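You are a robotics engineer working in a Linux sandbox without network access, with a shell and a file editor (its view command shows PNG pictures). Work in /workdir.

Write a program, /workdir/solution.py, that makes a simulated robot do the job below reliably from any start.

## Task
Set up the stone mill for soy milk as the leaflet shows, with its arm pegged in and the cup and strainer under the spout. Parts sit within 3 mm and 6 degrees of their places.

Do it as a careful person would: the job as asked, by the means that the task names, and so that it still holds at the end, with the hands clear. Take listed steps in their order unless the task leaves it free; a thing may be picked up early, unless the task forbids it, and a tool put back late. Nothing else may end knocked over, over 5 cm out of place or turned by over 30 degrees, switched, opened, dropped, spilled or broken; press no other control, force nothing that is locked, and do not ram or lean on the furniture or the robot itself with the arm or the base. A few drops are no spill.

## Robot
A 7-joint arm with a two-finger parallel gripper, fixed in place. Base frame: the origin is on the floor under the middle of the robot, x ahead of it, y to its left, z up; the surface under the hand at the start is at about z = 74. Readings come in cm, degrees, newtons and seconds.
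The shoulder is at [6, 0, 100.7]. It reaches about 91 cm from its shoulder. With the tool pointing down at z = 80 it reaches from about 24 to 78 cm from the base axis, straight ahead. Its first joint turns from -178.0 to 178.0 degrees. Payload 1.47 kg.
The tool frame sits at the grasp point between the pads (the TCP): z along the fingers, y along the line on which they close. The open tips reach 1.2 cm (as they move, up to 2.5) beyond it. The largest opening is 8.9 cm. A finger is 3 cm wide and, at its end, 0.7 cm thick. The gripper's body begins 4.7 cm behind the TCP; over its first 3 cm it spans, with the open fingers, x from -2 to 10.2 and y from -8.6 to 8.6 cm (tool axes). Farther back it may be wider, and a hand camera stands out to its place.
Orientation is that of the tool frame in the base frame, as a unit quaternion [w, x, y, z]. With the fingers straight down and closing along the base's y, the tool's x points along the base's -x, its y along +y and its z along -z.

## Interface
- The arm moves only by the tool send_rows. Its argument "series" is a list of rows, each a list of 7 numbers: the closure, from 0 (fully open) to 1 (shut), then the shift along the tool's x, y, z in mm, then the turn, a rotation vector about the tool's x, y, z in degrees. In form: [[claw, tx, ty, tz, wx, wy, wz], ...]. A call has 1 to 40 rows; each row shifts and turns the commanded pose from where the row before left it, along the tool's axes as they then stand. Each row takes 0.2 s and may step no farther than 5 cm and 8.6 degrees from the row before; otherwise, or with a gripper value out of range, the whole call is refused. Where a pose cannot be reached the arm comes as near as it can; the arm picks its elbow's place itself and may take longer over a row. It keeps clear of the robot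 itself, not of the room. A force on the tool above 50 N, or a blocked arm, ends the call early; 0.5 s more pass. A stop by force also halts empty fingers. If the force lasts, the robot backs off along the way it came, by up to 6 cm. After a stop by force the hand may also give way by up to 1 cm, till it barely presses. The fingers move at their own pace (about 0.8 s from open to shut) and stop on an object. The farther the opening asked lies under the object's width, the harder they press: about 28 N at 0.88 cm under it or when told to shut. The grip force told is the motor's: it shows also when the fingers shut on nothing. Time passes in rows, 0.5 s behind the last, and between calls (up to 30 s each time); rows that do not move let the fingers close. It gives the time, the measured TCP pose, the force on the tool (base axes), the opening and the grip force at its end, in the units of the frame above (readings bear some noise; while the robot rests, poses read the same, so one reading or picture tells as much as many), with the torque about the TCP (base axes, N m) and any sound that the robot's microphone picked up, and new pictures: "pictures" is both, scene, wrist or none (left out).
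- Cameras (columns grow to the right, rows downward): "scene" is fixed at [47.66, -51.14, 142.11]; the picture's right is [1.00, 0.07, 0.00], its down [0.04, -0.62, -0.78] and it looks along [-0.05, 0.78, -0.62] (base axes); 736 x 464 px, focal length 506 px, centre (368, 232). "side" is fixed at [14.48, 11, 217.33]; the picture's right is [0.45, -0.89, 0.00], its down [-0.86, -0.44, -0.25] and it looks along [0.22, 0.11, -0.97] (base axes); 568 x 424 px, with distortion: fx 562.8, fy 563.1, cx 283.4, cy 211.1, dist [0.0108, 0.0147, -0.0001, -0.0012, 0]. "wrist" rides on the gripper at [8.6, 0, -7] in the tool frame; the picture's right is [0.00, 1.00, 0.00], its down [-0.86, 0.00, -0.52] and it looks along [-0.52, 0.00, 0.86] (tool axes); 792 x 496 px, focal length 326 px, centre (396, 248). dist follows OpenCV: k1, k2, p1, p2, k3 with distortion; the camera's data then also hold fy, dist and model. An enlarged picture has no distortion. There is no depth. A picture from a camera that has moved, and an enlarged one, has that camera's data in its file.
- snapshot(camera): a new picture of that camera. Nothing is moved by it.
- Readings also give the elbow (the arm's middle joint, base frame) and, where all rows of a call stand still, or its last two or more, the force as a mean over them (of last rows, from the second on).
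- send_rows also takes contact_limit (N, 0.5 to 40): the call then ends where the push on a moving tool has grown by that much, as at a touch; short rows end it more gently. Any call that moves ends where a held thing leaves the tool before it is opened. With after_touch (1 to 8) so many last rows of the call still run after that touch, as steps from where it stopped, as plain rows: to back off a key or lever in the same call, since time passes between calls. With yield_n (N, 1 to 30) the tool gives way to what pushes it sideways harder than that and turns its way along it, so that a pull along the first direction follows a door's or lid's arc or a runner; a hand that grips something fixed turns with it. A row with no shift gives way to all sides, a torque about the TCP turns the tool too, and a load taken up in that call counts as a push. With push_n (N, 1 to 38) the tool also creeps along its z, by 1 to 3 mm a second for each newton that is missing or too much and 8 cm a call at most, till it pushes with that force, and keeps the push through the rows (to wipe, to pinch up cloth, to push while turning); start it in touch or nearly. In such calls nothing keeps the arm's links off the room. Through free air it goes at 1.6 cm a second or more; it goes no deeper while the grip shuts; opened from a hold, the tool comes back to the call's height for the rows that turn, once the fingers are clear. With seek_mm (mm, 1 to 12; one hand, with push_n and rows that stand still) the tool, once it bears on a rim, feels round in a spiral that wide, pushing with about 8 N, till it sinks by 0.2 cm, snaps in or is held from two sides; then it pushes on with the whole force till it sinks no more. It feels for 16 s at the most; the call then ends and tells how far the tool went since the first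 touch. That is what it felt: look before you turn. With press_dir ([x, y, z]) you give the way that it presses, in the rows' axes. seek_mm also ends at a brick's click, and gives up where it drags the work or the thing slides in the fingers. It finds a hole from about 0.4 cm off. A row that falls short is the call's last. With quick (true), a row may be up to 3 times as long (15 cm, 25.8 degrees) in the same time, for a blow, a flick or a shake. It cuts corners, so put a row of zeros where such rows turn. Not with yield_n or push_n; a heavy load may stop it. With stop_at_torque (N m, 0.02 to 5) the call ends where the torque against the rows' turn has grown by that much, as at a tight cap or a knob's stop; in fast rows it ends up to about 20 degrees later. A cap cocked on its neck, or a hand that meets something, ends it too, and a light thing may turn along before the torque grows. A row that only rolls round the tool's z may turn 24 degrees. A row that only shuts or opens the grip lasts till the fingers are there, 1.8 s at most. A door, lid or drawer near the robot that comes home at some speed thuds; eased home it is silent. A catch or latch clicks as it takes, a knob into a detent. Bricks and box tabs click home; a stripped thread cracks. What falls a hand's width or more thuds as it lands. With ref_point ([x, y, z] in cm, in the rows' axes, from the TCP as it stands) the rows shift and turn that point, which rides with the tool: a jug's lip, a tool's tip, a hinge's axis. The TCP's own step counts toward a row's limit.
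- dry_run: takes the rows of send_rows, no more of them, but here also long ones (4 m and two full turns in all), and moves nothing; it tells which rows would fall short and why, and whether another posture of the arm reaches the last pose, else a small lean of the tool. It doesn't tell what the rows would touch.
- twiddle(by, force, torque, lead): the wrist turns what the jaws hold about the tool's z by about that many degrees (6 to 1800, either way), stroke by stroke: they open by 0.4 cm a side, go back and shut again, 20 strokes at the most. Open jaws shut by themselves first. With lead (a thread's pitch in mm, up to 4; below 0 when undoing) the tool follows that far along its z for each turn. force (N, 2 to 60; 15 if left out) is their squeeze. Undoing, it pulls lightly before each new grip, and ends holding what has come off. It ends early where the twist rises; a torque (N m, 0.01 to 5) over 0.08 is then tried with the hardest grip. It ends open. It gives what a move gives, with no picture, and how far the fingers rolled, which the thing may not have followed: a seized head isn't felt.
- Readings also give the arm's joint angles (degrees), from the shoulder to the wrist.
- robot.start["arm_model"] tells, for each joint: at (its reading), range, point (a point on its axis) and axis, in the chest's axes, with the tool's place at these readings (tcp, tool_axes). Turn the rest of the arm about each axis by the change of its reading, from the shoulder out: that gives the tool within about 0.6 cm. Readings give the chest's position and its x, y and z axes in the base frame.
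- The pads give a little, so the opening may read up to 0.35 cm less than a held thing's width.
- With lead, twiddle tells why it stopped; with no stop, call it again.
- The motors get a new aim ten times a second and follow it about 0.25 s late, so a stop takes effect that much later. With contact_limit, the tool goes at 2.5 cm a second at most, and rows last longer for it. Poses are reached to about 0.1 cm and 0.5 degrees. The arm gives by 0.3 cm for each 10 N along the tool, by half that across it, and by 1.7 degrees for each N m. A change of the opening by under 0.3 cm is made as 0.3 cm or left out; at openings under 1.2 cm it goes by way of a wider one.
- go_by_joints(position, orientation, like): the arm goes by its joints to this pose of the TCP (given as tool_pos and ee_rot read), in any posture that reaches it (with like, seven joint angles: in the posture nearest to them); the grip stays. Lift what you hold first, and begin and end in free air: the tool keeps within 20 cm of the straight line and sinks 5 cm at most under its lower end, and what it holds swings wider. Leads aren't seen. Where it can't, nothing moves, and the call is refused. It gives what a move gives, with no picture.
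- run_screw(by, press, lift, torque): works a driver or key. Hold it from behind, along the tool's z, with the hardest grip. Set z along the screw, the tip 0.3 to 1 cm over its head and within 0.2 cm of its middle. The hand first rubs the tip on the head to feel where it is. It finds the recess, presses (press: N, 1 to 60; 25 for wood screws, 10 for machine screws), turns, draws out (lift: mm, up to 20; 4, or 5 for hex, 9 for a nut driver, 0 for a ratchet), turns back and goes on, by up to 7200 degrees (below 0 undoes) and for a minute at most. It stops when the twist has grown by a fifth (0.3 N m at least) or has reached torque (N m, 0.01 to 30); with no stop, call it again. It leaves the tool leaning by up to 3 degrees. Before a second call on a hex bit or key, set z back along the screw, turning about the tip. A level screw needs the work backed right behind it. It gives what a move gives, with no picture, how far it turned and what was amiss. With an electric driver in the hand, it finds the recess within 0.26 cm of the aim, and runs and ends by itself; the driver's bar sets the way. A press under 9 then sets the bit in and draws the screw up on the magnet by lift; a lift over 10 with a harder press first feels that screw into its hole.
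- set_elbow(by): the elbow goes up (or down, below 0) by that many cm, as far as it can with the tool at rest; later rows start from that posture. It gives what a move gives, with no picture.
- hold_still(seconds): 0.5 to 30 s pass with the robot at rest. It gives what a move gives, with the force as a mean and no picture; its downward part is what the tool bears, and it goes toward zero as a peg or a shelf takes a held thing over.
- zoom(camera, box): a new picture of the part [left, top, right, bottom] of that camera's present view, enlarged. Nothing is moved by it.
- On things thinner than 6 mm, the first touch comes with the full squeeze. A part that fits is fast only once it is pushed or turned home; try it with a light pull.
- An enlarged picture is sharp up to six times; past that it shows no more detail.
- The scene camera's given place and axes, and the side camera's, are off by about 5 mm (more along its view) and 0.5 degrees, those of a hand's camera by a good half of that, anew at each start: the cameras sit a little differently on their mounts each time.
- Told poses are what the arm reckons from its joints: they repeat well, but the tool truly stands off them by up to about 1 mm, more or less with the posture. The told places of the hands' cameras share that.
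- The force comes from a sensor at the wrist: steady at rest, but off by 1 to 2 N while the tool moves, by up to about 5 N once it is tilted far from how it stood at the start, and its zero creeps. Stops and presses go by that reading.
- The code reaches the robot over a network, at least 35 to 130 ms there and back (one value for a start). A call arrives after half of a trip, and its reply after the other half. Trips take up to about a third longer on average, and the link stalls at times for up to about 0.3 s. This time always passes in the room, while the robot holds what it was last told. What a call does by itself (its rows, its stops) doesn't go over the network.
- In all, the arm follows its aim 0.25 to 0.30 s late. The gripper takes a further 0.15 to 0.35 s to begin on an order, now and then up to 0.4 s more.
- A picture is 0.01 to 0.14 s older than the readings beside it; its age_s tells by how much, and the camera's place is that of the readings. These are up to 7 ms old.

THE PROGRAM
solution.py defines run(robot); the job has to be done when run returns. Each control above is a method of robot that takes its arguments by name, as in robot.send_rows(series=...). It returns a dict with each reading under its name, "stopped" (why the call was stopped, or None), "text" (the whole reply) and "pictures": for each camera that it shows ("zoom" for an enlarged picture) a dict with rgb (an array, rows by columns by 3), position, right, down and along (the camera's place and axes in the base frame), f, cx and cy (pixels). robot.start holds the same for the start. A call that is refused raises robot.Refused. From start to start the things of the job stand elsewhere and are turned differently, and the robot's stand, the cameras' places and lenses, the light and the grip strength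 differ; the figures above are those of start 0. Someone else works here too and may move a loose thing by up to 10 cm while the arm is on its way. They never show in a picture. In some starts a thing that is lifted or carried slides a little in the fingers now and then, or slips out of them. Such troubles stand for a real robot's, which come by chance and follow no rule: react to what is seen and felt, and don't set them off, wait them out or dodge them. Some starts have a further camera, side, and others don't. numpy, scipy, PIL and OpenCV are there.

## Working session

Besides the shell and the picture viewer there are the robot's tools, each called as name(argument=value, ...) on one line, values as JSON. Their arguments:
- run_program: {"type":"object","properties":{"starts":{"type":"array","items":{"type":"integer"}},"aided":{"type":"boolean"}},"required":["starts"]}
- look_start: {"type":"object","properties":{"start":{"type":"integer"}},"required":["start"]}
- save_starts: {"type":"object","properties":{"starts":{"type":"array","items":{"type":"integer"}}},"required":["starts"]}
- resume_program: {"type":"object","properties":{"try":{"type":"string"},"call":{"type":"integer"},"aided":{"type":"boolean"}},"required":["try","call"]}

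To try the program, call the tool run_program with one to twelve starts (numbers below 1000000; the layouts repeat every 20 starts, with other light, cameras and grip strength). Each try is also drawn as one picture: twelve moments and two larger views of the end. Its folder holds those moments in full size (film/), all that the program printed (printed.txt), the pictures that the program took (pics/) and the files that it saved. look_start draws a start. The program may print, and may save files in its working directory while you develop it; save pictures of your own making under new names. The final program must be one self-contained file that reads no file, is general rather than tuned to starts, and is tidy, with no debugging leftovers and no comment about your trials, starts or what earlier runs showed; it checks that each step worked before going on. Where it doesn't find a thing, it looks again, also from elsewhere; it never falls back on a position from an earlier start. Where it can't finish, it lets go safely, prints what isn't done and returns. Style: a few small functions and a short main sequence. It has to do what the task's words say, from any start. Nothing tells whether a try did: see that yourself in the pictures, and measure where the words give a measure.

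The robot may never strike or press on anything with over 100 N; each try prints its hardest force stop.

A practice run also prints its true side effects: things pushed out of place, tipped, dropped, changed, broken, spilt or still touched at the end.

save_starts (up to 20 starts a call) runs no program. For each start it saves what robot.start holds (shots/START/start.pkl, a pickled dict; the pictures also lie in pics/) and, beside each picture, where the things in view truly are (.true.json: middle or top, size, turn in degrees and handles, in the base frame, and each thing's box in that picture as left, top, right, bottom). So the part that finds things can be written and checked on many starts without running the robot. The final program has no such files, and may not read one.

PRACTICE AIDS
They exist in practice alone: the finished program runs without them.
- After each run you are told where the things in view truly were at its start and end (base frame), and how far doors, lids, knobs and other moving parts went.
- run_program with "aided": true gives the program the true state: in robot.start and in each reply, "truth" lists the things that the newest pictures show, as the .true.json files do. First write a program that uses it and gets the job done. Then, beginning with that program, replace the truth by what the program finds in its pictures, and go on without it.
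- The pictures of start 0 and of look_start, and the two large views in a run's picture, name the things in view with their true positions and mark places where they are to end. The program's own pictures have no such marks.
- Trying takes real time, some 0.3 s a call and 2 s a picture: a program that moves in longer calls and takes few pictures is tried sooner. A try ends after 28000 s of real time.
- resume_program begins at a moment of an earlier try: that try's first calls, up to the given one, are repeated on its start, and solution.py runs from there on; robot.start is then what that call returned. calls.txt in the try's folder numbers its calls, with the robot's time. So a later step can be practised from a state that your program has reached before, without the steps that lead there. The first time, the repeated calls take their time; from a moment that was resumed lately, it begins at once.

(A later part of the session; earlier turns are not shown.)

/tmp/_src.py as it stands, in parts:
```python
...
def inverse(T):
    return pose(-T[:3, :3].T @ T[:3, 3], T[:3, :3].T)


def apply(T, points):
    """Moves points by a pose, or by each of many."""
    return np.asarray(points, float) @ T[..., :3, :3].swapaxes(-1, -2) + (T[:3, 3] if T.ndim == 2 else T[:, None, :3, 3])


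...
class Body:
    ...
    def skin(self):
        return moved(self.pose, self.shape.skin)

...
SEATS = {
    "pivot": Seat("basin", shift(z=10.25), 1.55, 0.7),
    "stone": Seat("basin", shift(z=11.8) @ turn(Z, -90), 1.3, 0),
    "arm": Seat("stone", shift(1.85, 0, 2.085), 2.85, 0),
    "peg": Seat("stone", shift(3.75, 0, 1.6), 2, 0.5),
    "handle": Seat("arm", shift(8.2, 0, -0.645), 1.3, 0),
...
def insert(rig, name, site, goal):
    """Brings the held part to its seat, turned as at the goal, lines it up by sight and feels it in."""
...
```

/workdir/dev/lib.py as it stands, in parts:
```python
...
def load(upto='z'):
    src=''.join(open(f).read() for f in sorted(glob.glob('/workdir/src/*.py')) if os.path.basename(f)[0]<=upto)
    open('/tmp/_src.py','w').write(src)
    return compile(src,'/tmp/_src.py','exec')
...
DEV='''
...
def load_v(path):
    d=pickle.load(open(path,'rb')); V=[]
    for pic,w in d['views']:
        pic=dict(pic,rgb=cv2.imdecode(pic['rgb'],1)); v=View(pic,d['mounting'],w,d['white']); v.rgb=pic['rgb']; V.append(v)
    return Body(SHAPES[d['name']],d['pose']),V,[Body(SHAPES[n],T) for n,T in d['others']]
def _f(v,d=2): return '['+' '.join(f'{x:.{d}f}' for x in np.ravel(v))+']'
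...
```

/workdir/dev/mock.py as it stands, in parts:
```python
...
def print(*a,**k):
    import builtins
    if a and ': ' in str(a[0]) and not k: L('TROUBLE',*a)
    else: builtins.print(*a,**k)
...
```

```bash
cd /workdir; cat dev/trace.py; cat dev/lg.sh dev/brief.sh dev/res.sh; cat dev/mock.py; ls runs | tail -20; ls dev; du -sh runs; df -h /workdir | tail -1
```

```text
# ---- dev tracing (not part of the final program)
import time as _t, pickle as _p, traceback as _tb
_log=open('log.txt','w'); _t0=_t.time(); _R=[None]; _n=[0]; _depth=[0]; _last=[None]
def L(*a):
    print(f'{_t.time()-_t0:5.0f} c{_n[0]}'+' '*_depth[0],*a,file=_log,flush=True)
def _f(v,d=2): return '['+' '.join(f'{x:.{d}f}' for x in np.ravel(v))+']'
def _st(T): s=as_step(T); return _f(s[:3]*10,1)+'mm'+_f(np.degrees(s[3:]),1)
_SH={'stone mill basin':'basin','brass pivot':'pivot','top millstone':'stone','mill arm':'arm','locking peg':'peg','mill handle':'handle','bean hopper':'hopper','soy milk cup':'cup','pulp strainer':'strainer','bamboo spout':'spout'}
_truth={}
class _Robot:
    def __init__(s,r): s.r=r; s.start=r.start; s.Refused=r.Refused; _truth.update({_SH.get(t['name'],t['name']):t for t in r.start.get('truth') or ()})
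    def __getattr__(s,k):
        def call(**kw):
            _n[0]+=1
            try: out=getattr(s.r,k)(**kw)
            except s.r.Refused as e: _n[0]-=1; L('REFUSED',k,str(e)[:200]); raise
            for t in out.get('truth') or ():
                n=_SH.get(t['name'],t['name']); o=_truth.get(n); _truth[n]=t
                if o and n in SHAPES and n!=_R[0].held_name and (np.linalg.norm(np.subtract(o['centre'],t['centre']))>.35 or abs(o['tilt']-t['tilt'])>4): L('TRUTH MOVED',n,o['centre'],o['tilt'],'->',t['centre'],t['tilt'])
            if out.get('stopped') or 'seek_mm' in kw or any(w in out.get('text','') for w in('sound','heard','click','thud')): L('!',k,*[a for a in kw if a not in('series','like','position','orientation','press_dir')],'|',*[l[:75]+' |' for l in out['text'].split('\n') if not any(l.startswith(x) for x in('clock','tool_pos','ee_rot','joint','elbow','chest','wrist_t','grip_'))])
            return out
        return call
_View=View.__init__
def _vi(s,picture,*a,**k):
    _View(s,picture,*a,**k); s.rgb=picture['rgb']; s.pic=picture; s.call=_n[0]
View.__init__=_vi
def _save(tag,views,body,others):
    for k,v in enumerate(views):
        im=(255*(v.rgb/255.)**.7).astype(np.uint8).copy()
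        for p in v.project(v.visible_edges(body,others)[:,:3]): cv2.circle(im,(int(p[0]*16),int(p[1]*16)),20,(255,0,255),-1,cv2.LINE_AA,4)
        cv2.imwrite(f'o{v.call:03d}_{tag}.jpg',im[...,::-1])
def _name(b): return [k for k,v in SHAPES.items() if v is b.shape][0]
def _wrap(name,after=None,show=lambda a:[x for x in a if isinstance(x,str)]):
    f=globals()[name]
    def g(*a,**k):
        L(name,*show(a)); _depth[0]+=1
        try: r=f(*a,**k)
        finally: _depth[0]-=1
        if after: after(r,*a)
        return r
    globals()[name]=g
_bo=borne_out
def borne_out(body,views,others):
    r=_bo(body,views,others); n=_name(body); t=_truth.get(n)
    L('seen',n,r,f'col {presence(body,views,others):.2f} edge {edge_support(body,views,others,power=0):.2f}',_f(body.centre),f'tilt {angle(body.pose[:3,2],Z):.1f} yaw {heading_of(body.pose[:3,0]):.1f}',(f"| truth{_f(t['centre'],1)} {t['tilt']} {t['yaw']}" if t else ''))
    _save(n,views,body,others)
    _p.dump(dict(name=n,pose=body.pose,views=[(dict(v.pic,rgb=cv2.imencode('.png',v.rgb)[1]),v.hand[0].shape.width) for v in views],mounting=_R[0].mounting,white=_R[0].white,others=[(_name(b),b.pose) for b in others]),open(f'v{_n[0]:03d}_{n}.pkl','wb'))
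    return r
_hs=hand_shape
def hand_shape(w): s=_hs(w); s.width=w; return s
_find=find
def find(name,*a):
    r=_find(name,*a); L('find',name,f'{r[0]:.2f}',_f(r[1].centre,1) if r[1] else None); return r
_pl=plan
def plan(rig,name,*sites):
    r=_pl(rig,name,*sites); L('plan',name,len(sites),f'{r[0]:.2f}',*((f'g {r[1].cost:.2f} w {r[1].width} gap {r[1].gap} tilt {angle((r[2][0]@r[1].tool)[:3,2],-Z):.0f} beta {angle(r[1].tool[:3,2],-Z):.0f} at',_f(r[1].tool[:3,3])) if r[1] else ())); return r
Trouble.__init__=lambda s,m:L('TROUBLE',m)
_gl=Rig.glide
def _glide(s,target,pace=1.5,**o):
    r=_gl(s,target,pace,**o)
    if pace<.55 or not r: L('glide',r,'miss',_f((s.tool()-target)[:3,3]*10,1),_f(np.degrees(as_step(s.tool()@inverse(target))[3:]),1),'F',_f(s.reading['wrist_force'],1))
    return r
Rig.glide=_glide
_gr=Rig.grip
def _grip(s,w): _gr(s,w); L('grip',round(w,2),'->',s.reading['grip_width'],s.reading['grip_force'],'F',_f(s.reading['wrist_force'],1))
Rig.grip=_grip
_mh=measure_held
def measure_held(rig):
    a=rig.held; _mh(rig); d=rig.held.pose@a.back; L('held moved',_f((rig.held.centre-a.centre)*10,1),_f(np.degrees(as_step(d)[3:]),1),'w',rig.reading['grip_width'])
_ms=refit_bearer
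def refit_bearer(rig,name,v):
    a=seat_of(rig,name); r=_ms(rig,name,v); L('seat moved',_st(inverse(a)@seat_of(rig,name))); return r
_sw=Rig.swing
def _swing(s,q):
    a=s.posture()
    try: _sw(s,q)
    except s.robot.Refused: L('  from',_f(np.degrees(a),0),'to',_f(np.degrees(q),0)); raise
    if abs(s.posture()-q).max()>.2: L('swing off: from',_f(np.degrees(a),0),'asked',_f(np.degrees(q),0),'got',_f(np.degrees(s.posture()),0))
Rig.swing=_swing
_is=is_seated
def is_seated(rig,name):
    r=_is(rig,name); g=misfit(rig,name)
    if g[0]<3: L('seated',name,r,_f(g),f'swivel {swivel_of(rig):.2f}' if name in('arm','handle') else '',_f(apply(inverse(seat_of(rig,name)),rig.things[name].centre)-SHAPES[name].centre))
    return r
_mo=mount
def mount(rig,name):
    _p.dump(dict(call=_n[0],mounted=rig.mounted,claw=rig.claw,bias=rig.bias,mounting=rig.mounting,white=rig.white,table=rig.table,things={k:b.pose for k,b in rig.things.items()},lens={k:v for k,v in rig.robot.start['pictures']['wrist'].items()},start={k:rig.robot.start[k] for k in('arm_model','chest position','chest axes')}),open(f'state_{name}.pkl','wb'))
    L('=====',name); return _mo(rig,name)
for _k in('take_hold','adjust','square_up','insert','park','set_down','make_room','survey_parts','survey_mill','recover'): _wrap(_k)
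_wrap('survey_room',lambda r,rig:L('mounting',_st(rig.mounting),'basin',_f(rig.things['basin'].pose[:3,3])))
_Ri=Rig.__init__
def _ri(s,r): _Ri(s,r); _R[0]=s
Rig.__init__=_ri
_run=run
def run(robot):
    try: _run(_Robot(robot))
    except Exception: L(_tb.format_exc()); print(_tb.format_exc()[-600:])
    import resource; L('end',_R[0].reading['clock'],'cpu',round(_t.process_time()),'MB',resource.getrusage(0).ru_maxrss//1000)

def _resume(robot,path,names):
    st=_p.load(open(path,'rb')); robot=_Robot(robot); robot.start=dict(robot.start,**st['start'],pictures={'wrist':st['lens']}); _n[0]=st['call']
    rig=Rig(robot); rig.reading=robot.hold_still(seconds=.5)
    for k in('claw','bias','mounting','white','table','mounted'): setattr(rig,k,st[k])
    rig.things={k:Body(SHAPES[k],T) for k,T in st['things'].items()}
    try:
        for n in names:
            mount(rig,n)
        if names[-1]=='spout': survey_mill(rig); L(rig.mounted)
        stand_clear(rig)
    except Exception: L(_tb.format_exc()); print(_tb.format_exc()[-600:])
#!/bin/bash
grep -v "glide True\|seat moved\|held moved" /workdir/runs/$1/log.txt | sed 's/^ *[0-9]* //; s/the force on the tool changed by as much as was asked; t/LIMIT/; s/send_rows contact_limit | wrist_force//' | cut -c1-${2:-170}
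#!/bin/bash
for r in "$@"; do echo "#### $r"; /workdir/dev/lg.sh $r 150 | grep "TROUBLE\|seated\|False col\|seek\|REFUSED\|TRUTH\|park\|adjust\|Error\|swing off\|wide\|left\|heard" | grep -v "seated \(pivot\|stone\|peg\|hopper\|cup\|strainer\|spout\|arm\) True \[0.[01]"; done
#!/bin/bash
# usage: res.sh rundir first_part [n parts]  -> builds a resume solution and prints the call number
cd /workdir
echo "def run(robot): k=list(SEATS).index('$2'); _resume(robot,'/workdir/runs/$1/state_$2.pkl',list(SEATS)[k:k+${3:-9}])" > dev/res.py
python3 dev/build.py trace res
python3 -c "import pickle;print('call',pickle.load(open('/workdir/runs/$1/state_$2.pkl','rb'))['call'])"
# kinematic dry run of the whole job: python3 dev/mock.py [-v] starts...
import sys; sys.path.insert(0,'/workdir/dev')
from lib import *
exec(load('z'))
import types
V='-v' in sys.argv; args=[a for a in sys.argv[1:] if a.lstrip('-').isdigit() and a[0]!='-']
LOG=[]
def L(*a):
    LOG.append(' '.join(map(str,a)))
    if V: print(*a,flush=True)
def _f(v,d=2): return '['+' '.join(f'{x:.{d}f}' for x in np.ravel(v))+']'
class Mock:
    class Refused(Exception): pass
    def __init__(s,start):
        s.start=start; s.arm=Arm(start); s.q=np.radians(start['joint angles']); s.w=8.87; s.obj=None; s.n=0; s.swings=[]; s.short=0
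    def out(s,stopped=None):
        T=s.arm.chain(s.q[None])[2][0]; x,y,z,w=Rotation.from_matrix(T[:3,:3]).as_quat(); s.n+=1
        return {'tool_pos':T[:3,3].tolist(),'ee_rot':[w,x,y,z],'joint angles':np.degrees(s.q).tolist(),'grip_width':s.w,'stopped':stopped,'wrist_force':[0,0,0],'grip_force':28,'text':''}
    def go_by_joints(s,position,orientation,like):
        s.swings.append((s.q,np.radians(like))); s.q=np.radians(like); return s.out()
    def hold_still(s,seconds): return s.out()
    def send_rows(s,series,**o):
        T=s.arm.chain(s.q[None])[2][0]
        for r in series:
            T=T@small_move(np.r_[np.array(r[1:4])/10,np.radians(r[4:])])
        s.w=max(8.87*(1-series[-1][0]),s.obj or 0) if series[-1][0]>0.99 else 8.87*(1-series[-1][0])
        q,c=s.arm.solve(T[None],s.q[None],6)
        if not np.isfinite(c[0]): q,c=s.arm.solve(T[None],q,6)
        if not np.isfinite(c[0]): s.short+=1; L('SHORT',_f(T[:3,3],0),_f(np.degrees(q),0))
        s.q=q[0]; return s.out()
def picture(s,centre,radius):
    C=s.tool()@MOUNT
    return types.SimpleNamespace(camera=C,eye=C[:3,3],tool=s.tool(),hand=[None]+([Body(s.held.shape,s.tool()@s.held.pose)] if s.held else []))
Rig.picture=picture
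fit=lambda body,*a,**k: body
best_fit=lambda bodies,*a:(2,bodies[0])
polish=lambda name,best,*a:best
borne_out=lambda *a,**k:True
edge_support=lambda *a,**k:1
_th=take_hold
def take_hold(rig,name,grasp,lying):
    rig.robot.obj=grasp.width; L('take',name); _th(rig,name,grasp,lying)
_lg=let_go
def let_go(rig):
    n=rig.held_name; _lg(rig); b=rig.things[n]
    if np.linalg.norm((b.centre-apply(seat_of(rig,n),b.shape.centre))[:2])<.5 if SEATS[n].on in rig.things else False:
        rig.things[n]=Body(b.shape,pose(apply(seat_of(rig,n),b.shape.centre)-b.centre)@b.pose)
    else: rig.things[n]=Body(b.shape,shift(z=.3)@b.pose); L('PARKED',n)
_pl=plan
def plan(rig,name,*sites):
    r=_pl(rig,name,*sites); L('plan',name,len(sites),f'{r[0]:.2f}',*((f'g {r[1].cost:.2f} w {r[1].width} gap {r[1].gap} tilt {angle((r[2][0]@r[1].tool)[:3,2],-Z):.0f} beta {angle(r[1].tool[:3,2],-Z):.0f} at',_f(r[1].tool[:3,3])) if r[1] else ())); return r
def print(*a,**k):
    import builtins
    if a and ': ' in str(a[0]) and not k: L('TROUBLE',*a)
    else: builtins.print(*a,**k)
_ti=Trouble.__init__
Trouble.__init__=lambda s,m:(L('TROUBLE',m),None)[1]
survey_parts=lambda *a:None
def world(i):
    cal,G=pickle.load(open(f'/workdir/dev/gt{i}.pkl','rb')); Tb,F,wh=pickle.load(open(f'/workdir/dev/room{i}.pkl','rb'))
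    W={n:Body(SHAPES[n],T) for n,T in (F|G).items()}
    for n in PINS:
        p=W[n].skin()[:,:3]; d=np.min([p[:,2]-74,W['rack'].distance(p)])
        if d<0 and abs(W[n].pose[2,2])<.5: W[n]=Body(SHAPES[n],shift(z=-d)@W[n].pose)
    rig=Rig(Mock(start_of(i))); rig.table=Tb; rig.things=W
    rig.reading=rig.robot.out(); return rig
if __name__=='__main__':
  for i in map(int,args):
    LOG.clear(); rig=world(i); t0=time.process_time(); res=[]
    for n in SEATS:
        k=len(LOG); ok=True
        try: mount(rig,n)
        except Trouble: ok=False
        odd=[l[8:] if 'TROUBLE' in l else l[:12] for l in LOG[k:] if l[:4] in('TROU','PARK','SHOR')]
        cost=[l.split()[3] for l in LOG[k:] if l.startswith('plan')]
        if odd or not ok or float(cost[0])>4: res.append(f'{n}{"" if ok else " FAILED"} {cost[:5]} {odd[:4]}')
        if not ok: break
    pickle.dump(rig.robot.swings,open(f'/tmp/swings{i}.pkl','wb'))
    print(i,f'{time.process_time()-t0:.0f}s {rig.robot.n} calls',*res,sep=' | ',flush=True)
008_start12
008_start13
008_start14
008_start15
008_start16
008_start17
008_start18
008_start19
009_start3
009_start6
010_start3
010_start6
011_start3
012_start3
013_start0
013_start1
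013_start10
013_start13
013_start17
013_start2
ba.py
both.sh
brief.sh
build.py
cal004.npy
cal004.pkl
collect_main.py
colours.pkl
colours.py
exp.py
fit_truth.py
gt0.pkl
gt1.pkl
gt10.pkl
gt11.pkl
gt12.pkl
gt13.pkl
gt14.pkl
gt15.pkl
gt16.pkl
gt17.pkl
gt18.pkl
gt19.pkl
gt2.pkl
gt3.pkl
gt4.pkl
gt5.pkl
gt6.pkl
gt7.pkl
gt8.pkl
gt9.pkl
leftmat0.pkl
leftmat1.pkl
leftmat10.pkl
leftmat11.pkl
leftmat12.pkl
leftmat13.pkl
leftmat14.pkl
leftmat15.pkl
leftmat16.pkl
leftmat17.pkl
leftmat18.pkl
leftmat19.pkl
leftmat2.pkl
leftmat3.pkl
leftmat4.pkl
leftmat5.pkl
leftmat6.pkl
leftmat7.pkl
leftmat8.pkl
leftmat9.pkl
lg.sh
lib.py
lib0.py
measure.py
mock.py
models.py
mon.sh
mont.py
old_geometry.py
parts004.pkl
res.py
res.sh
room0.pkl
room1.pkl
room10.pkl
room11.pkl
room12.pkl
room13.pkl
room14.pkl
room15.pkl
room16.pkl
room17.pkl
room18.pkl
room19.pkl
room2.pkl
room3.pkl
room4.pkl
room5.pkl
room6.pkl
room7.pkl
room8.pkl
room9.pkl
t1.py
t2.py
t3.py
t4.py
t5.py
t6.py
t7.py
t8.py
test_parts.py
test_plan.py
test_room.py
trace.py
1.8G	runs
/dev/vda        252G  3.3G   78G   5% /
```

```bash
cd /workdir; for s in 0 1 10 13 17; do echo "== $s"; grep -n -i "arm" runs/013_start$s/log.txt | head -3; done; dev/lg.sh 013_start1 200 | sed -n '/mount arm/,/mount peg/p' | head -90
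```

```text
== 0
12:  192 c39  find arm 1.47 [15.3 56.1 76.9]
73:  440 c130 ===== arm
74:  456 c140 seen arm True col 0.72 edge 0.71 [15.24 56.10 76.42] tilt 0.4 yaw -125.1 | truth[15.3 56.1 76.5] 0 -125.0
== 1
12:  166 c40  find arm 1.57 [38.8 27.5 75.6]
71:  447 c129 ===== arm
72:  465 c139 seen arm True col 0.76 edge 0.80 [38.72 27.47 75.64] tilt 0.1 yaw 49.6 | truth[38.7 27.5 75.7] 0 50.0
== 10
15:  223 c50  find arm 1.53 [15.5 60.8 76.2]
74:  464 c135 ===== arm
75:  479 c144 seen arm True col 0.77 edge 0.69 [15.62 60.78 76.20] tilt 6.4 yaw -31.2 | truth[15.7 60.9 76.2] 6 -31.0
== 13
16:  230 c62  find arm 1.56 [12.3 66.3 75.8]
75:  447 c148 ===== arm
76:  463 c157 seen arm True col 0.81 edge 0.77 [12.25 66.27 75.61] tilt 0.2 yaw -71.8 | truth[12.1 66.3 75.7] 0 -71.0
== 17
12:  163 c41  find arm 1.61 [21.3 67.0 76.2]
71:  438 c126 ===== arm
72:  454 c134 seen arm True col 0.85 edge 0.79 [21.22 66.97 76.16] tilt 28.6 yaw 45.3 | truth[21.2 66.8 76.2] 28 45.0
```

```bash
cd /workdir; for s in 0 1 10 17; do echo "== $s"; sed -n '/===== arm/,/===== peg/p' runs/013_start$s/log.txt | sed 's/^ *[0-9]* //; s/the force on the tool changed by as much as was asked; t/LIMIT/' | cut -c1-190 | sed -n '3,34p'; done
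```

```text
== 0
c140 plan arm 2 1.56 g 1.13 w 2.6 gap 0.8 tilt 0 beta 180 at [7.70 0.00 -1.82]
c140 take_hold arm
c141  grip 4.2 -> 4.2 0.0 F [0.5 -0.5 0.3]
c146  seen arm True col 0.90 edge 0.84 [15.25 56.04 76.47] tilt 179.6 yaw -125.1 | truth[15.3 56.1 76.5] 0 -125.0
c147  glide True miss [-0.9 -0.1 -0.0] [-0.1 -0.1 -0.2] F [-0.3 -0.1 0.8]
c148  glide True miss [0.5 0.3 -0.2] [-0.0 0.0 0.0] F [-0.1 -0.1 0.8]
c149  glide True miss [-0.7 0.1 -0.0] [-0.0 0.0 0.2] F [-0.4 -0.3 0.8]
c150  grip 0 -> 2.6 28.1 F [-0.4 0.2 2.7]
c150 insert arm
c151  glide True miss [-0.1 -0.9 0.1] [0.0 -0.0 0.0] F [-0.1 -0.2 0.2]
c159  seen arm True col 0.86 edge 0.89 [58.35 28.19 88.65] tilt 173.5 yaw -12.5 | truth[58.4 28.2 88.7] 6 -13.0
c159  held moved [0.3 0.8 5.1] [-0.0 -7.4 0.1] w 2.6
c161  seen stone True col 0.83 edge 0.67 [47.81 30.55 88.27] tilt 0.9 yaw -12.4 | truth[47.8 30.5 88.3] 0 -13.0
c161  seat moved [-0.1 0.3 0.0]mm[-0.0 -0.0 -0.0]
c162  glide True miss [0.2 0.0 0.3] [0.1 -0.1 -0.2] F [-0.1 0.1 0.8]
c164  seen arm True col 0.86 edge 0.89 [57.87 28.37 87.68] tilt 179.2 yaw -12.5 | truth[58.0 28.4 87.7] 2 -13.0
c164  held moved [0.0 0.0 -0.1] [-0.0 0.1 -0.0] w 2.6
c165  glide True miss [0.3 0.6 -0.3] [0.1 -0.1 -0.1] F [-0.4 0.1 0.9]
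c166  glide True miss [0.2 -0.5 -0.6] [0.1 0.4 0.3] F [0.0 0.2 0.7]
c167  glide True miss [-0.8 -0.8 0.1] [-0.0 -0.1 -0.1] F [-0.6 0.1 -1.8]
c168  glide True miss [-0.1 -0.3 0.2] [-0.1 -0.1 -0.1] F [-0.6 -0.7 -0.6]
c168  square_up
c169   glide True miss [0.2 0.6 -0.1] [0.0 0.1 0.4] F [-0.6 -0.4 0.0]
c170  grip 4.2 -> 4.23 0.1 F [-0.2 -0.2 0.6]
c180 seen arm True col 0.90 edge 0.70 [54.34 29.02 87.56] tilt 179.9 yaw -12.6 | truth[54.4 29.1 87.7] 2 -12.0
c180 seen stone True col 0.73 edge 0.49 [47.72 30.46 88.28] tilt 0.9 yaw -13.2 | truth[47.8 30.5 88.3] 0 -13.0
c180 seat moved [-0.7 -1.2 0.1]mm[0.0 -0.0 -0.5]
c180 seated arm False [0.24 0.93] swivel -0.02 [0.14 0.11 -0.16]
c180 adjust arm
c180  plan arm 1 1.17 g 0.93 w 2.6 gap 0.8 tilt 0 beta 180 at [7.70 0.00 -1.23]
c180  take_hold arm
c181   grip 4.2 -> 4.23 0.1 F [-0.4 -0.4 1.3]
== 1
c139 plan arm 2 1.68 g 1.27 w 2.6 gap 0.8 tilt 0 beta 180 at [7.70 0.00 -2.11]
c139 take_hold arm
c140  grip 4.2 -> 4.16 0.1 F [-0.1 -0.4 -0.2]
c144  seen arm True col 0.89 edge 0.90 [38.72 27.52 75.65] tilt 179.9 yaw 49.6 | truth[38.7 27.5 75.7] 0 50.0
c145  glide True miss [0.0 0.7 -0.1] [0.0 -0.1 0.0] F [0.3 -0.3 -0.2]
c146  glide True miss [-0.2 0.1 0.7] [0.0 -0.1 0.0] F [0.2 -0.3 -0.1]
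c147  glide True miss [-0.3 -0.1 -0.5] [0.0 -0.1 0.0] F [0.3 -0.4 -0.2]
c148  grip 0 -> 2.6 26.7 F [0.4 -0.3 -0.1]
c148 insert arm
c149  glide True miss [0.2 -0.2 0.2] [-0.0 -0.0 -0.0] F [0.4 -0.1 -0.6]
c156  seen arm True col 0.88 edge 0.92 [42.91 -1.34 89.27] tilt 179.4 yaw 116.6 | truth[43.0 -1.4 89.3] 0 117.0
c156  held moved [0.4 0.0 -0.7] [-0.1 -0.3 0.3] w 2.6
c158  seen stone True col 0.29 edge 0.87 [47.81 -11.39 88.21] tilt 0.3 yaw 117.4 | truth[47.8 -11.4 88.3] 0 117.0
c158  seat moved [-0.9 0.7 0.6]mm[-0.0 -0.0 0.6]
c159  glide True miss [0.2 0.0 0.0] [-0.0 -0.3 -0.2] F [0.1 -0.3 -0.4]
c161  seen arm True col 0.90 edge 0.91 [43.08 -2.20 87.75] tilt 179.9 yaw 117.1 | truth[43.2 -2.3 87.7] 0 118.0
c161  held moved [0.3 -0.0 -0.2] [0.1 0.0 0.0] w 2.6
c162  glide True miss [-0.3 0.9 0.3] [0.3 -0.4 0.2] F [0.1 0.0 -0.4]
c163  glide True miss [0.2 -0.4 0.1] [0.0 0.3 -0.2] F [-0.3 0.7 -0.1]
c164  ! send_rows contact_limit | wrist_force: [0.0, 0.5, -0.6] | stopped in row 4: LIMITh |
c165  glide False miss [-13.1 26.3 -0.1] [0.0 0.3 -0.2] F [0.1 0.1 -0.6]
c166  ! send_rows push_n seek_mm | wrist_force: [-4.1, 5.1, -1.6] | mean force: [-3.42, 6.72, 0.07] | the tool went since the first touch: [0.31, -0.14, 0.1] |
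c167  glide True miss [1.7 -2.7 1.3] [-0.8 -0.9 0.1] F [0.1 -0.6 -0.4]
c169  seen arm True col 0.89 edge 0.90 [42.98 -1.81 87.86] tilt 179.1 yaw 117.4 | truth[43.0 -1.9 87.9] 1 118.0
c169  held moved [1.5 -0.1 0.7] [0.1 0.6 0.1] w 2.6
c171  seen stone True col -0.21 edge 0.81 [47.89 -11.39 88.24] tilt 0.3 yaw 116.4 | truth[47.9 -11.4 88.3] 0 116.0
c171  seat moved [-0.4 -1.1 0.3]mm[-0.0 -0.0 -1.0]
c172  glide True miss [-0.4 -0.5 0.3] [0.1 -0.1 0.1] F [0.2 -0.1 -0.6]
c174  seen arm True col 0.90 edge 0.93 [43.26 -2.13 87.85] tilt 179.5 yaw 116.7 | truth[43.3 -2.3 87.8] 1 117.0
c174  held moved [0.5 -0.0 -0.3] [0.0 0.3 0.0] w 2.6
c175  glide True miss [0.2 0.2 0.2] [0.4 0.1 -0.3] F [0.1 0.0 -0.5]
c176  glide True miss [0.0 -0.7 -0.3] [-0.3 -0.0 -0.3] F [0.2 -0.3 -0.5]
== 10
c144 plan arm 2 1.56 g 1.18 w 2.6 gap 0.8 tilt 9 beta 165 at [7.89 0.00 -2.14]
c144 take_hold arm
c145  grip 4.2 -> 4.16 0.1 F [0.5 -0.1 -0.1]
c148  seen arm True col 0.89 edge 0.79 [15.59 60.74 76.23] tilt 173.7 yaw -31.3 | truth[15.7 60.9 76.2] 6 -31.0
c149  glide True miss [0.5 0.4 0.3] [0.1 0.3 0.1] F [0.1 0.5 -0.2]
c150  glide True miss [-0.5 -0.3 -0.1] [-0.1 -0.2 0.1] F [0.6 0.3 0.2]
c151  glide True miss [-0.4 -0.3 -0.5] [-0.1 -0.2 0.1] F [0.3 -0.1 0.0]
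c152  grip 0 -> 2.6 27.4 F [0.5 0.0 0.1]
c152 insert arm
c153  glide True miss [0.1 0.2 0.3] [0.1 -0.0 0.0] F [0.3 0.0 -0.2]
c159  seen arm True col 0.84 edge 0.84 [51.16 36.56 89.42] tilt 178.4 yaw -61.0 | truth[51.3 36.7 89.4] 2 -61.0
c159  held moved [-0.5 -0.4 -0.4] [0.1 0.0 0.5] w 2.6
c161  seen stone False col 0.00 edge 0.00 [45.69 46.22 88.33] tilt 1.6 yaw -60.5 | truth[45.8 46.3 88.3] 0 -61.0
c161  seat moved [0.0 0.0 0.0]mm[0.0 0.0 -0.0]
c161  TROUBLE its seat has moved
c161 recover arm
c161  set_down
c166   seen arm True col 0.82 edge 0.67 [15.45 60.66 78.22] tilt 174.0 yaw -31.0 | truth[15.6 60.8 78.0] 4 -31.0
c166   held moved [0.4 -0.2 -0.0] [0.6 -0.4 -0.4] w 2.6
c167   glide True miss [-0.1 0.5 0.0] [-0.1 0.2 -0.2] F [0.1 0.3 -0.1]
c168   ! send_rows contact_limit | wrist_force: [0.6, 0.7, 1.1] | stopped in row 21: LIMIT |
c169   glide False miss [0.3 0.1 4.3] [-0.1 -0.0 -0.1] F [0.6 0.1 0.7]
c170   grip 4.2 -> 4.24 0.1 F [0.2 0.4 -0.2]
c171  survey_mill
c185   seen basin True col 0.58 edge 0.56 [49.44 48.19 79.94] tilt 0.1 yaw 28.2 | truth[49.6 48.3 79.9] 0 28.0
c185   seen stone True col 0.69 edge 0.53 [45.67 46.20 88.28] tilt 0.4 yaw -60.5 | truth[45.8 46.3 88.3] 0 -61.0
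c185   seated stone True [0.15 1.29]  [-0.03 0.08 -0.12]
c192 seen arm True col 0.90 edge 0.77 [15.62 60.81 76.29] tilt 173.1 yaw -31.0 | truth[15.7 60.9 76.2] 6 -31.0
c192 plan arm 2 1.59 g 1.27 w 2.6 gap 0.8 tilt 7 beta 0 at [8.34 0.00 2.11]
c192 take_hold arm
c193  grip 4.2 -> 4.24 0.1 F [0.5 0.5 -0.4]
c196  seen arm True col 0.83 edge 0.83 [15.64 60.82 76.29] tilt 6.9 yaw -31.0 | truth[15.7 60.9 76.2] 6 -31.0
== 17
c134 plan arm 2 4.21 g 3.00 w 1.8 gap 0.8 tilt 32 beta 165 at [4.32 0.00 -3.02]
c134 take_hold arm
c135  grip 3.4 -> 3.4 0.0 F [0.2 -0.1 0.5]
c140  seen arm True col 0.84 edge 0.89 [21.25 66.92 76.19] tilt 151.4 yaw 45.3 | truth[21.2 66.8 76.2] 28 45.0
c141  glide True miss [0.3 0.8 -0.1] [-0.1 -0.0 -0.2] F [0.2 -0.1 0.8]
c142  glide True miss [-0.3 -0.8 -0.5] [-0.2 0.0 0.4] F [0.3 -0.1 0.9]
c143  glide True miss [-0.4 0.5 0.5] [0.4 -0.0 -0.1] F [0.3 0.0 0.9]
c144  grip 0 -> 1.8 21.4 F [0.3 0.0 1.0]
c144 insert arm
c145  glide True miss [0.1 0.3 0.0] [0.0 -0.0 -0.0] F [0.3 0.0 0.6]
c153  seen arm True col 0.85 edge 0.91 [43.39 46.64 89.20] tilt 178.9 yaw 166.6 | truth[43.3 46.5 89.2] 1 167.0
c153  held moved [0.5 0.2 0.4] [-0.8 0.4 0.8] w 1.8
c155  seen stone True col 0.89 edge 0.70 [53.90 44.08 88.23] tilt 0.2 yaw 167.1 | truth[53.8 43.9 88.3] 0 167.0
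c155  seat moved [0.2 0.1 -0.0]mm[-0.0 0.0 -0.0]
c156  glide True miss [0.2 0.5 -0.5] [0.1 0.0 -0.0] F [0.1 -0.1 0.3]
c158  seen arm True col 0.84 edge 0.90 [43.89 46.45 87.70] tilt 179.8 yaw 167.1 | truth[43.8 46.3 87.7] 0 167.0
c158  held moved [-0.0 -0.0 0.0] [-0.2 0.0 0.1] w 1.8
c159  glide True miss [0.4 0.0 0.5] [-0.3 0.1 0.1] F [0.0 0.0 0.5]
c160  glide True miss [0.0 -0.3 -0.3] [-0.3 0.1 0.1] F [-0.1 0.0 0.6]
c161  glide True miss [-1.6 0.4 0.5] [0.4 0.2 0.1] F [-1.3 0.0 -2.1]
c162  glide True miss [1.1 -0.6 0.5] [0.3 -0.3 -0.0] F [-0.6 0.3 -0.6]
c162  square_up
c163   glide True miss [-0.6 0.4 -0.0] [-0.0 0.1 -0.2] F [0.3 -0.6 -1.0]
c164  grip 3.4 -> 3.4 0.0 F [0.0 0.0 0.5]
c174 seen arm True col 0.90 edge 0.89 [47.52 45.61 87.68] tilt 178.6 yaw 166.7 | truth[47.4 45.5 87.7] 1 167.0
c174 seen stone True col 0.65 edge 0.73 [54.05 44.03 88.24] tilt 0.2 yaw 166.9 | truth[54.0 43.9 88.3] 0 167.0
c174 seat moved [-1.5 0.2 0.1]mm[0.0 -0.0 0.0]
c174 seated arm True [0.12 1.30] swivel -0.38 [0.07 -0.06 -0.08]
c174 ===== peg
```

```bash
cd /workdir; dev/lg.sh 013_start2 170 | head -60; ls runs/013_start2 | head -30
```

```text
c0 survey_room
c0  find basin 1.02 [45.0 32.5 80.3]
c22  find basin 0.93 [45.0 32.2 80.8]
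c22 mounting [-2.9 -2.0 -5.2]mm[0.3 -0.2 -0.1] basin [42.73 28.31 74.00]
c22 survey_parts
c30  find cup 1.24 [75.1 10.3 77.8]
c30  find hopper 1.34 [59.3 18.1 77.3]
c30  find strainer 1.36 [61.6 1.6 76.7]
c30  find spout 1.57 [55.8 9.5 76.3]
c30 survey_parts
c39  find stone 1.34 [30.3 50.0 77.4]
c39  find arm 1.49 [17.7 47.3 75.6]
c39  find handle 1.69 [31.9 61.9 75.4]
c39  find peg 1.58 [19.2 63.0 76.2]
c39  find pivot 1.37 [28.2 63.5 74.5]
c39 ===== pivot
c47 seen pivot True col 0.89 edge 0.82 [28.18 63.61 74.63] tilt 89.5 yaw 49.4 | truth[28.1 63.5 74.6] 90 50.0
c47 plan pivot 2 30.00
c47 plan pivot 1 30.00
c47 make_room pivot
c56  seen handle True col 0.86 edge 0.68 [31.86 61.92 75.44] tilt 76.4 yaw -56.5 | truth[31.8 61.8 75.4] 76 130.0
c56  park handle
c56   plan handle 2 2.11 g 1.13 w 2.2 gap 0.8 tilt 1 beta 75 at [2.07 0.00 5.76]
c56   take_hold handle
c57    grip 3.8 -> 3.81 0.1 F [0.1 0.0 0.0]
c60    seen handle True col 0.85 edge 0.64 [31.86 61.96 75.46] tilt 76.3 yaw 35.4 | truth[31.8 61.8 75.4] 76 130.0
c64    grip 0 -> 2.11 24.8 F [-0.2 0.0 0.0]
c64   set_down
c70    seen handle True col 0.64 edge 0.75 [1.95 60.24 77.05] tilt 90.7 yaw -89.8 | truth[2.0 60.2 77.1] 90 -176.0
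c72    ! : [0.2, -0.3, 0.5] | stopped in row 19: LIMIT |
c73    glide False miss [0.6 0.7 3.6] [-0.1 0.2 -0.0] F [0.2 -0.1 0.4]
c74    grip 3.8 -> 3.84 0.0 F [0.4 -0.1 -0.2]
c87 seen pivot True col 0.86 edge 0.78 [28.15 63.59 74.60] tilt 88.7 yaw 48.4 | truth[28.1 63.5 74.6] 90 50.0
c87 plan pivot 2 30.00
c87 plan pivot 1 30.00
c87 make_room pivot
c95  seen stone True col 0.67 edge 0.56 [30.33 49.97 77.48] tilt 0.1 yaw -141.6 | truth[30.3 49.9 77.5] 0 -141.0
c95  park stone
c95   plan stone 2 1.66 g 1.27 w 5.2 gap 0.8 tilt 0 beta 0 at [0.58 0.34 5.94]
c95   take_hold stone
c96    grip 6.8 -> 6.83 0.0 F [0.1 0.0 -0.3]
c99    seen stone True col 0.68 edge 0.64 [30.33 49.97 77.46] tilt 0.1 yaw -141.6 | truth[30.3 49.9 77.5] 0 -141.0
c103    grip 0 -> 5.2 25.0 F [-2.6 0.3 2.1]
c103   set_down
c107    seen stone True col 0.23 edge 0.64 [29.40 49.50 79.65] tilt 0.3 yaw -115.6 | truth[29.3 49.4 79.8] 0 -116.0
c109    ! : [-0.3, 0.4, -5.4] | stopped in row 21: LIMIT |
c110    glide False miss [-0.2 -0.3 1.9] [0.0 0.2 0.1] F [-0.3 0.3 -5.7]
c111    grip 6.8 -> 6.77 0.1 F [-0.1 0.3 0.1]
c119 seen pivot True col 0.87 edge 0.77 [28.17 63.61 74.59] tilt 89.6 yaw 49.3 | truth[28.1 63.5 74.6] 90 50.0
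c119 plan pivot 2 30.00
c119 plan pivot 1 30.00
c119 make_room pivot
c126  seen peg True col 0.93 edge 0.78 [19.12 63.04 76.28] tilt 0.2 yaw 0.0 | truth[19.1 63.0 76.2] 0 -8.0
c126  park peg
c126   plan peg 2 4.96 g 2.01 w 1.2 gap 0.8 tilt 60 beta 60 at [2.44 -0.00 3.74]
c126   take_hold peg
c127    grip 2.8 -> 2.75 0.0 F [-0.3 -0.2 -0.2]
c133    seen peg True col 0.92 edge 0.87 [19.12 63.01 76.28] tilt 0.2 yaw -165.0 | truth[19.1 63.0 76.2] 0 -8.0
c137    grip 0 -> 1.22 25.0 F [0.0 0.0 -0.4]
c137   set_down
calls.txt
film
film.png
log.txt
o042_pivot.jpg
o047_pivot.jpg
o050_handle.jpg
o056_handle.jpg
o060_handle.jpg
o070_handle.jpg
o081_pivot.jpg
o087_pivot.jpg
o090_stone.jpg
o095_stone.jpg
o099_stone.jpg
o107_stone.jpg
o115_pivot.jpg
o119_pivot.jpg
o122_peg.jpg
o126_peg.jpg
o133_peg.jpg
o146_peg.jpg
o157_pivot.jpg
o162_pivot.jpg
o165_stone.jpg
o169_stone.jpg
o175_stone.jpg
o183_stone.jpg
o191_pivot.jpg
o197_pivot.jpg
```

View /workdir/runs/013_start2/o042_pivot.jpg

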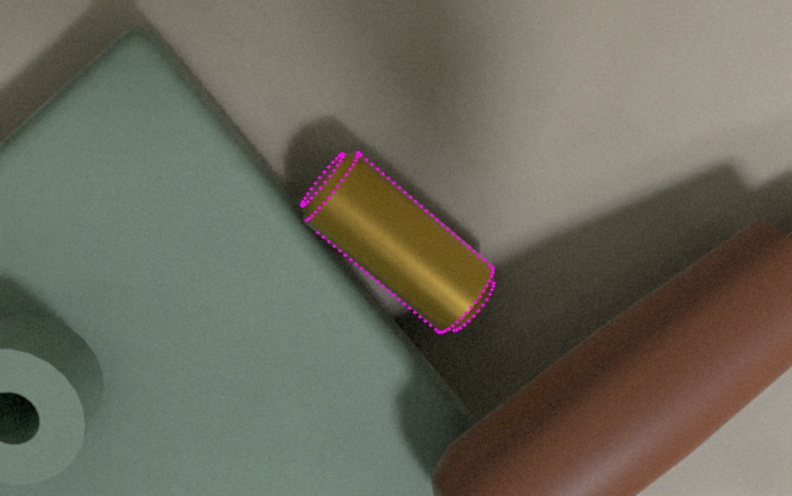

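```bash
cd /workdir; cat > /tmp/p2.py <<'E'
import sys; sys.path.insert(0,'/workdir/dev')
from lib import *
exec(load('z')); exec(DEV)
st=pickle.load(open('runs/013_start2/state_pivot.pkl','rb'))
b,V,O=load_v('runs/013_start2/v047_pivot.pkl')
R=st['things']['rack']
print(_f(apply(inverse(R)@b.pose,[(0,0,0),(0,0,2.8)])))
p=apply(inverse(R),b.skin()[:,:3]); print(p.min(0),p.max(0))
for i in (2,15):
    cal,G=pickle.load(open(f'/workdir/dev/gt{i}.pkl','rb')); Tb,F,wh=pickle.load(open(f'/workdir/dev/room{i}.pkl','rb'))
    print(i,_f(apply(inverse(F['rack'])@G['pivot'],[(0,0,0),(0,0,2.8)])))
for i in range(20):
    cal,G=pickle.load(open(f'/workdir/dev/gt{i}.pkl','rb')); Tb,F,wh=pickle.load(open(f'/workdir/dev/room{i}.pkl','rb'))
    print(i,_f(apply(inverse(F['rack'])@G['peg'],[(0,0,0),(0,0,4.5)]),1),_f(apply(inverse(F['rack'])@G['handle'],[(0,0,0),(0,0,7.3)]),1))
E
python3 /tmp/p2.py
```

```text
[-8.43 9.98 0.62 -5.68 10.52 0.65]
[-8.50324557  9.43317726  0.02319729] [-5.60437643 11.07066608  1.24397397]
2 [-8.33 10.11 0.59 -5.55 10.45 0.59]
15 [-0.06 -9.64 0.53 -1.04 -12.26 0.51]
0 [11.8 -0.3 0.0 11.8 -0.3 4.5] [6.9 -4.6 1.0 6.9 -4.6 8.3]
1 [11.9 -4.0 0.0 11.9 -4.0 4.5] [3.9 -7.4 1.0 3.8 -7.4 8.3]
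2 [-12.2 2.9 -0.0 -12.2 2.9 4.5] [-3.1 15.7 0.7 -3.7 8.5 2.0]
3 [-7.9 10.0 0.0 -8.0 10.0 4.5] [-11.0 -4.7 1.0 -11.1 -4.7 8.3]
4 [6.4 -8.0 1.7 1.9 -8.0 1.7] [9.3 -0.7 1.0 9.4 -0.7 8.3]
5 [-9.7 -10.2 0.5 -5.3 -11.5 0.5] [8.3 0.1 0.9 8.3 0.1 8.2]
6 [11.8 1.4 0.1 11.7 1.4 4.6] [-13.0 -6.7 1.2 -20.2 -5.8 1.0]
7 [3.0 10.0 0.1 3.0 10.1 4.6] [-12.1 0.1 0.1 -12.2 0.1 7.4]
8 [13.2 -1.8 0.7 13.6 -6.3 0.7] [-10.2 -4.8 0.9 -10.1 -4.8 8.2]
9 [-11.5 6.0 1.6 -10.4 1.7 1.7] [-6.7 5.4 1.0 -6.6 5.3 8.3]
10 [-8.9 11.6 1.6 -8.2 7.1 1.6] [-0.8 18.3 1.2 -1.1 11.0 0.8]
11 [-9.6 -11.4 1.5 -9.2 -7.0 1.6] [10.5 -7.0 0.9 10.6 -6.9 8.2]
12 [-2.4 -7.1 1.6 -4.5 -3.1 1.6] [11.9 -5.8 1.0 19.1 -4.8 0.9]
13 [-10.4 7.1 1.6 -6.9 9.9 1.6] [-2.3 -2.5 1.0 -2.2 -2.5 8.3]
14 [-8.5 -2.2 1.6 -11.3 -5.7 1.6] [10.6 -16.9 1.2 10.2 -9.6 1.3]
15 [-12.6 -5.9 1.6 -9.9 -2.3 1.7] [5.6 -8.3 0.9 5.6 -8.4 8.2]
16 [-11.5 -1.3 1.6 -7.4 0.6 1.6] [-3.8 7.9 1.0 -3.8 7.8 8.3]
17 [-7.0 -5.4 1.6 -3.8 -8.6 1.6] [9.3 -8.1 0.9 9.3 -8.1 8.2]
18 [2.6 -5.0 1.5 -1.9 -4.7 1.5] [11.7 1.4 1.1 18.8 3.2 0.8]
19 [-7.5 11.3 0.6 -3.0 11.5 0.6] [12.5 5.4 -0.1 12.4 5.5 7.2]
```

```bash
cd /workdir; cp -r src /tmp/src_v2; cat > dev/test_held.py <<'E'
import sys,re; sys.path.insert(0,'/workdir/dev')
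from lib import *
exec(load('z')); exec(DEV)
def held_cases(pattern='/workdir/runs/013_start*'):
    out=[]
    for d in sorted(glob.glob(pattern)):
        Ls=open(d+'/log.txt').read().split('\n')
        for a,b in zip(Ls,Ls[1:]):
            if 'held moved' in b and ' seen ' in a:
                m=re.search(r'c(\d+) +seen (\w+) (\w+) col (\S+) edge (\S+) \[(.*?)\].*truth\[(.*?)\]',a)
                out.append((f'{d}/v{int(m[1]):03d}_{m[2]}.pkl',m[2],float(m[4]),float(m[5]),np.linalg.norm(np.array(m[6].split(),float)-np.array(m[7].split(),float))))
    return out
if __name__=='__main__':
    C=held_cases()
    for n in SEATS:
        print(n,' '.join(f'{e:.2f}/{c:.1f}{"!" if d>.35 else ""}' for p,k,c,e,d in C if k==n))
E
python3 dev/test_held.py
```

```text
pivot 0.74/0.6 0.74/0.6 0.83/0.7 0.84/0.7 0.84/0.8 0.84/0.8 0.84/0.6 0.89/0.6 0.87/0.7 0.84/0.6
stone 0.60/0.3 0.60/0.3 0.61/0.3 0.63/0.3 0.65/0.5 0.65/0.5 0.65/0.7 0.66/0.7 0.67/0.9 0.66/0.9 0.64/0.2 0.66/0.9 0.65/0.3 0.64/0.4 0.68/0.4 0.69/0.5 0.66/0.0
arm 0.89/0.9 0.89/0.9 0.92/0.9 0.91/0.9 0.90/0.9 0.93/0.9 0.84/0.9 0.90/0.9 0.91/0.9 0.92/0.9 0.73/0.8 0.70/0.8 0.94/0.9 0.93/0.9 0.91/0.9 0.89/0.9 0.90/0.9 0.90/0.9 0.91/0.9 0.94/0.9 0.92/0.9 0.93/0.9 0.84/0.8 0.67/0.8 0.85/0.9 0.86/0.9 0.85/0.9 0.86/0.9 0.69/0.9 0.72/0.9 0.65/0.8 0.64/0.8 0.80/0.8 0.88/0.8 0.85/0.8 0.84/0.8 0.87/0.8 0.89/0.8 0.90/0.8 0.57/0.6! 0.87/0.8 0.86/0.8 0.87/0.8 0.84/0.8 0.90/0.8 0.90/0.8 0.68/0.8 0.79/0.8 0.81/0.8 0.85/0.7 0.83/0.8 0.57/0.8 0.67/0.8 0.54/0.7! 0.55/0.6! 0.56/0.7! 0.85/0.8 0.82/0.9 0.91/0.8 0.92/0.8 0.47/0.7! 0.60/0.8 0.77/0.8 0.80/0.8 0.71/0.8 0.88/0.9 0.90/0.9 0.91/0.9 0.91/0.9 0.91/0.8 0.90/0.8
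peg 0.73/0.9 0.76/0.9 0.90/0.8 0.90/0.8 0.87/0.9 0.90/0.9 0.87/0.8 0.86/0.8 0.87/0.8 0.87/0.8 0.88/0.8 0.86/0.8 0.86/0.8 0.86/0.8 0.87/0.8 0.83/0.9 0.84/0.9 0.79/0.8
handle 0.69/0.7 0.68/0.8 0.66/0.6 0.67/0.7 0.79/0.7 0.78/0.9 0.78/0.9 0.75/0.6
hopper 0.70/0.8 0.71/0.8 0.62/0.9 0.65/0.9 0.59/0.8 0.60/0.8
cup 0.80/0.3 0.80/0.2 0.82/0.5 0.81/0.5 0.75/0.6 0.75/0.6
strainer 0.84/0.7 0.84/0.7 0.89/0.8 0.89/0.8 0.86/0.7 0.85/0.7
spout 0.78/0.8 0.78/0.8 0.80/0.9 0.81/0.9 0.81/0.9 0.81/0.9 0.84/0.9 0.84/0.9 0.88/0.9 0.87/0.9 0.83/0.9
```

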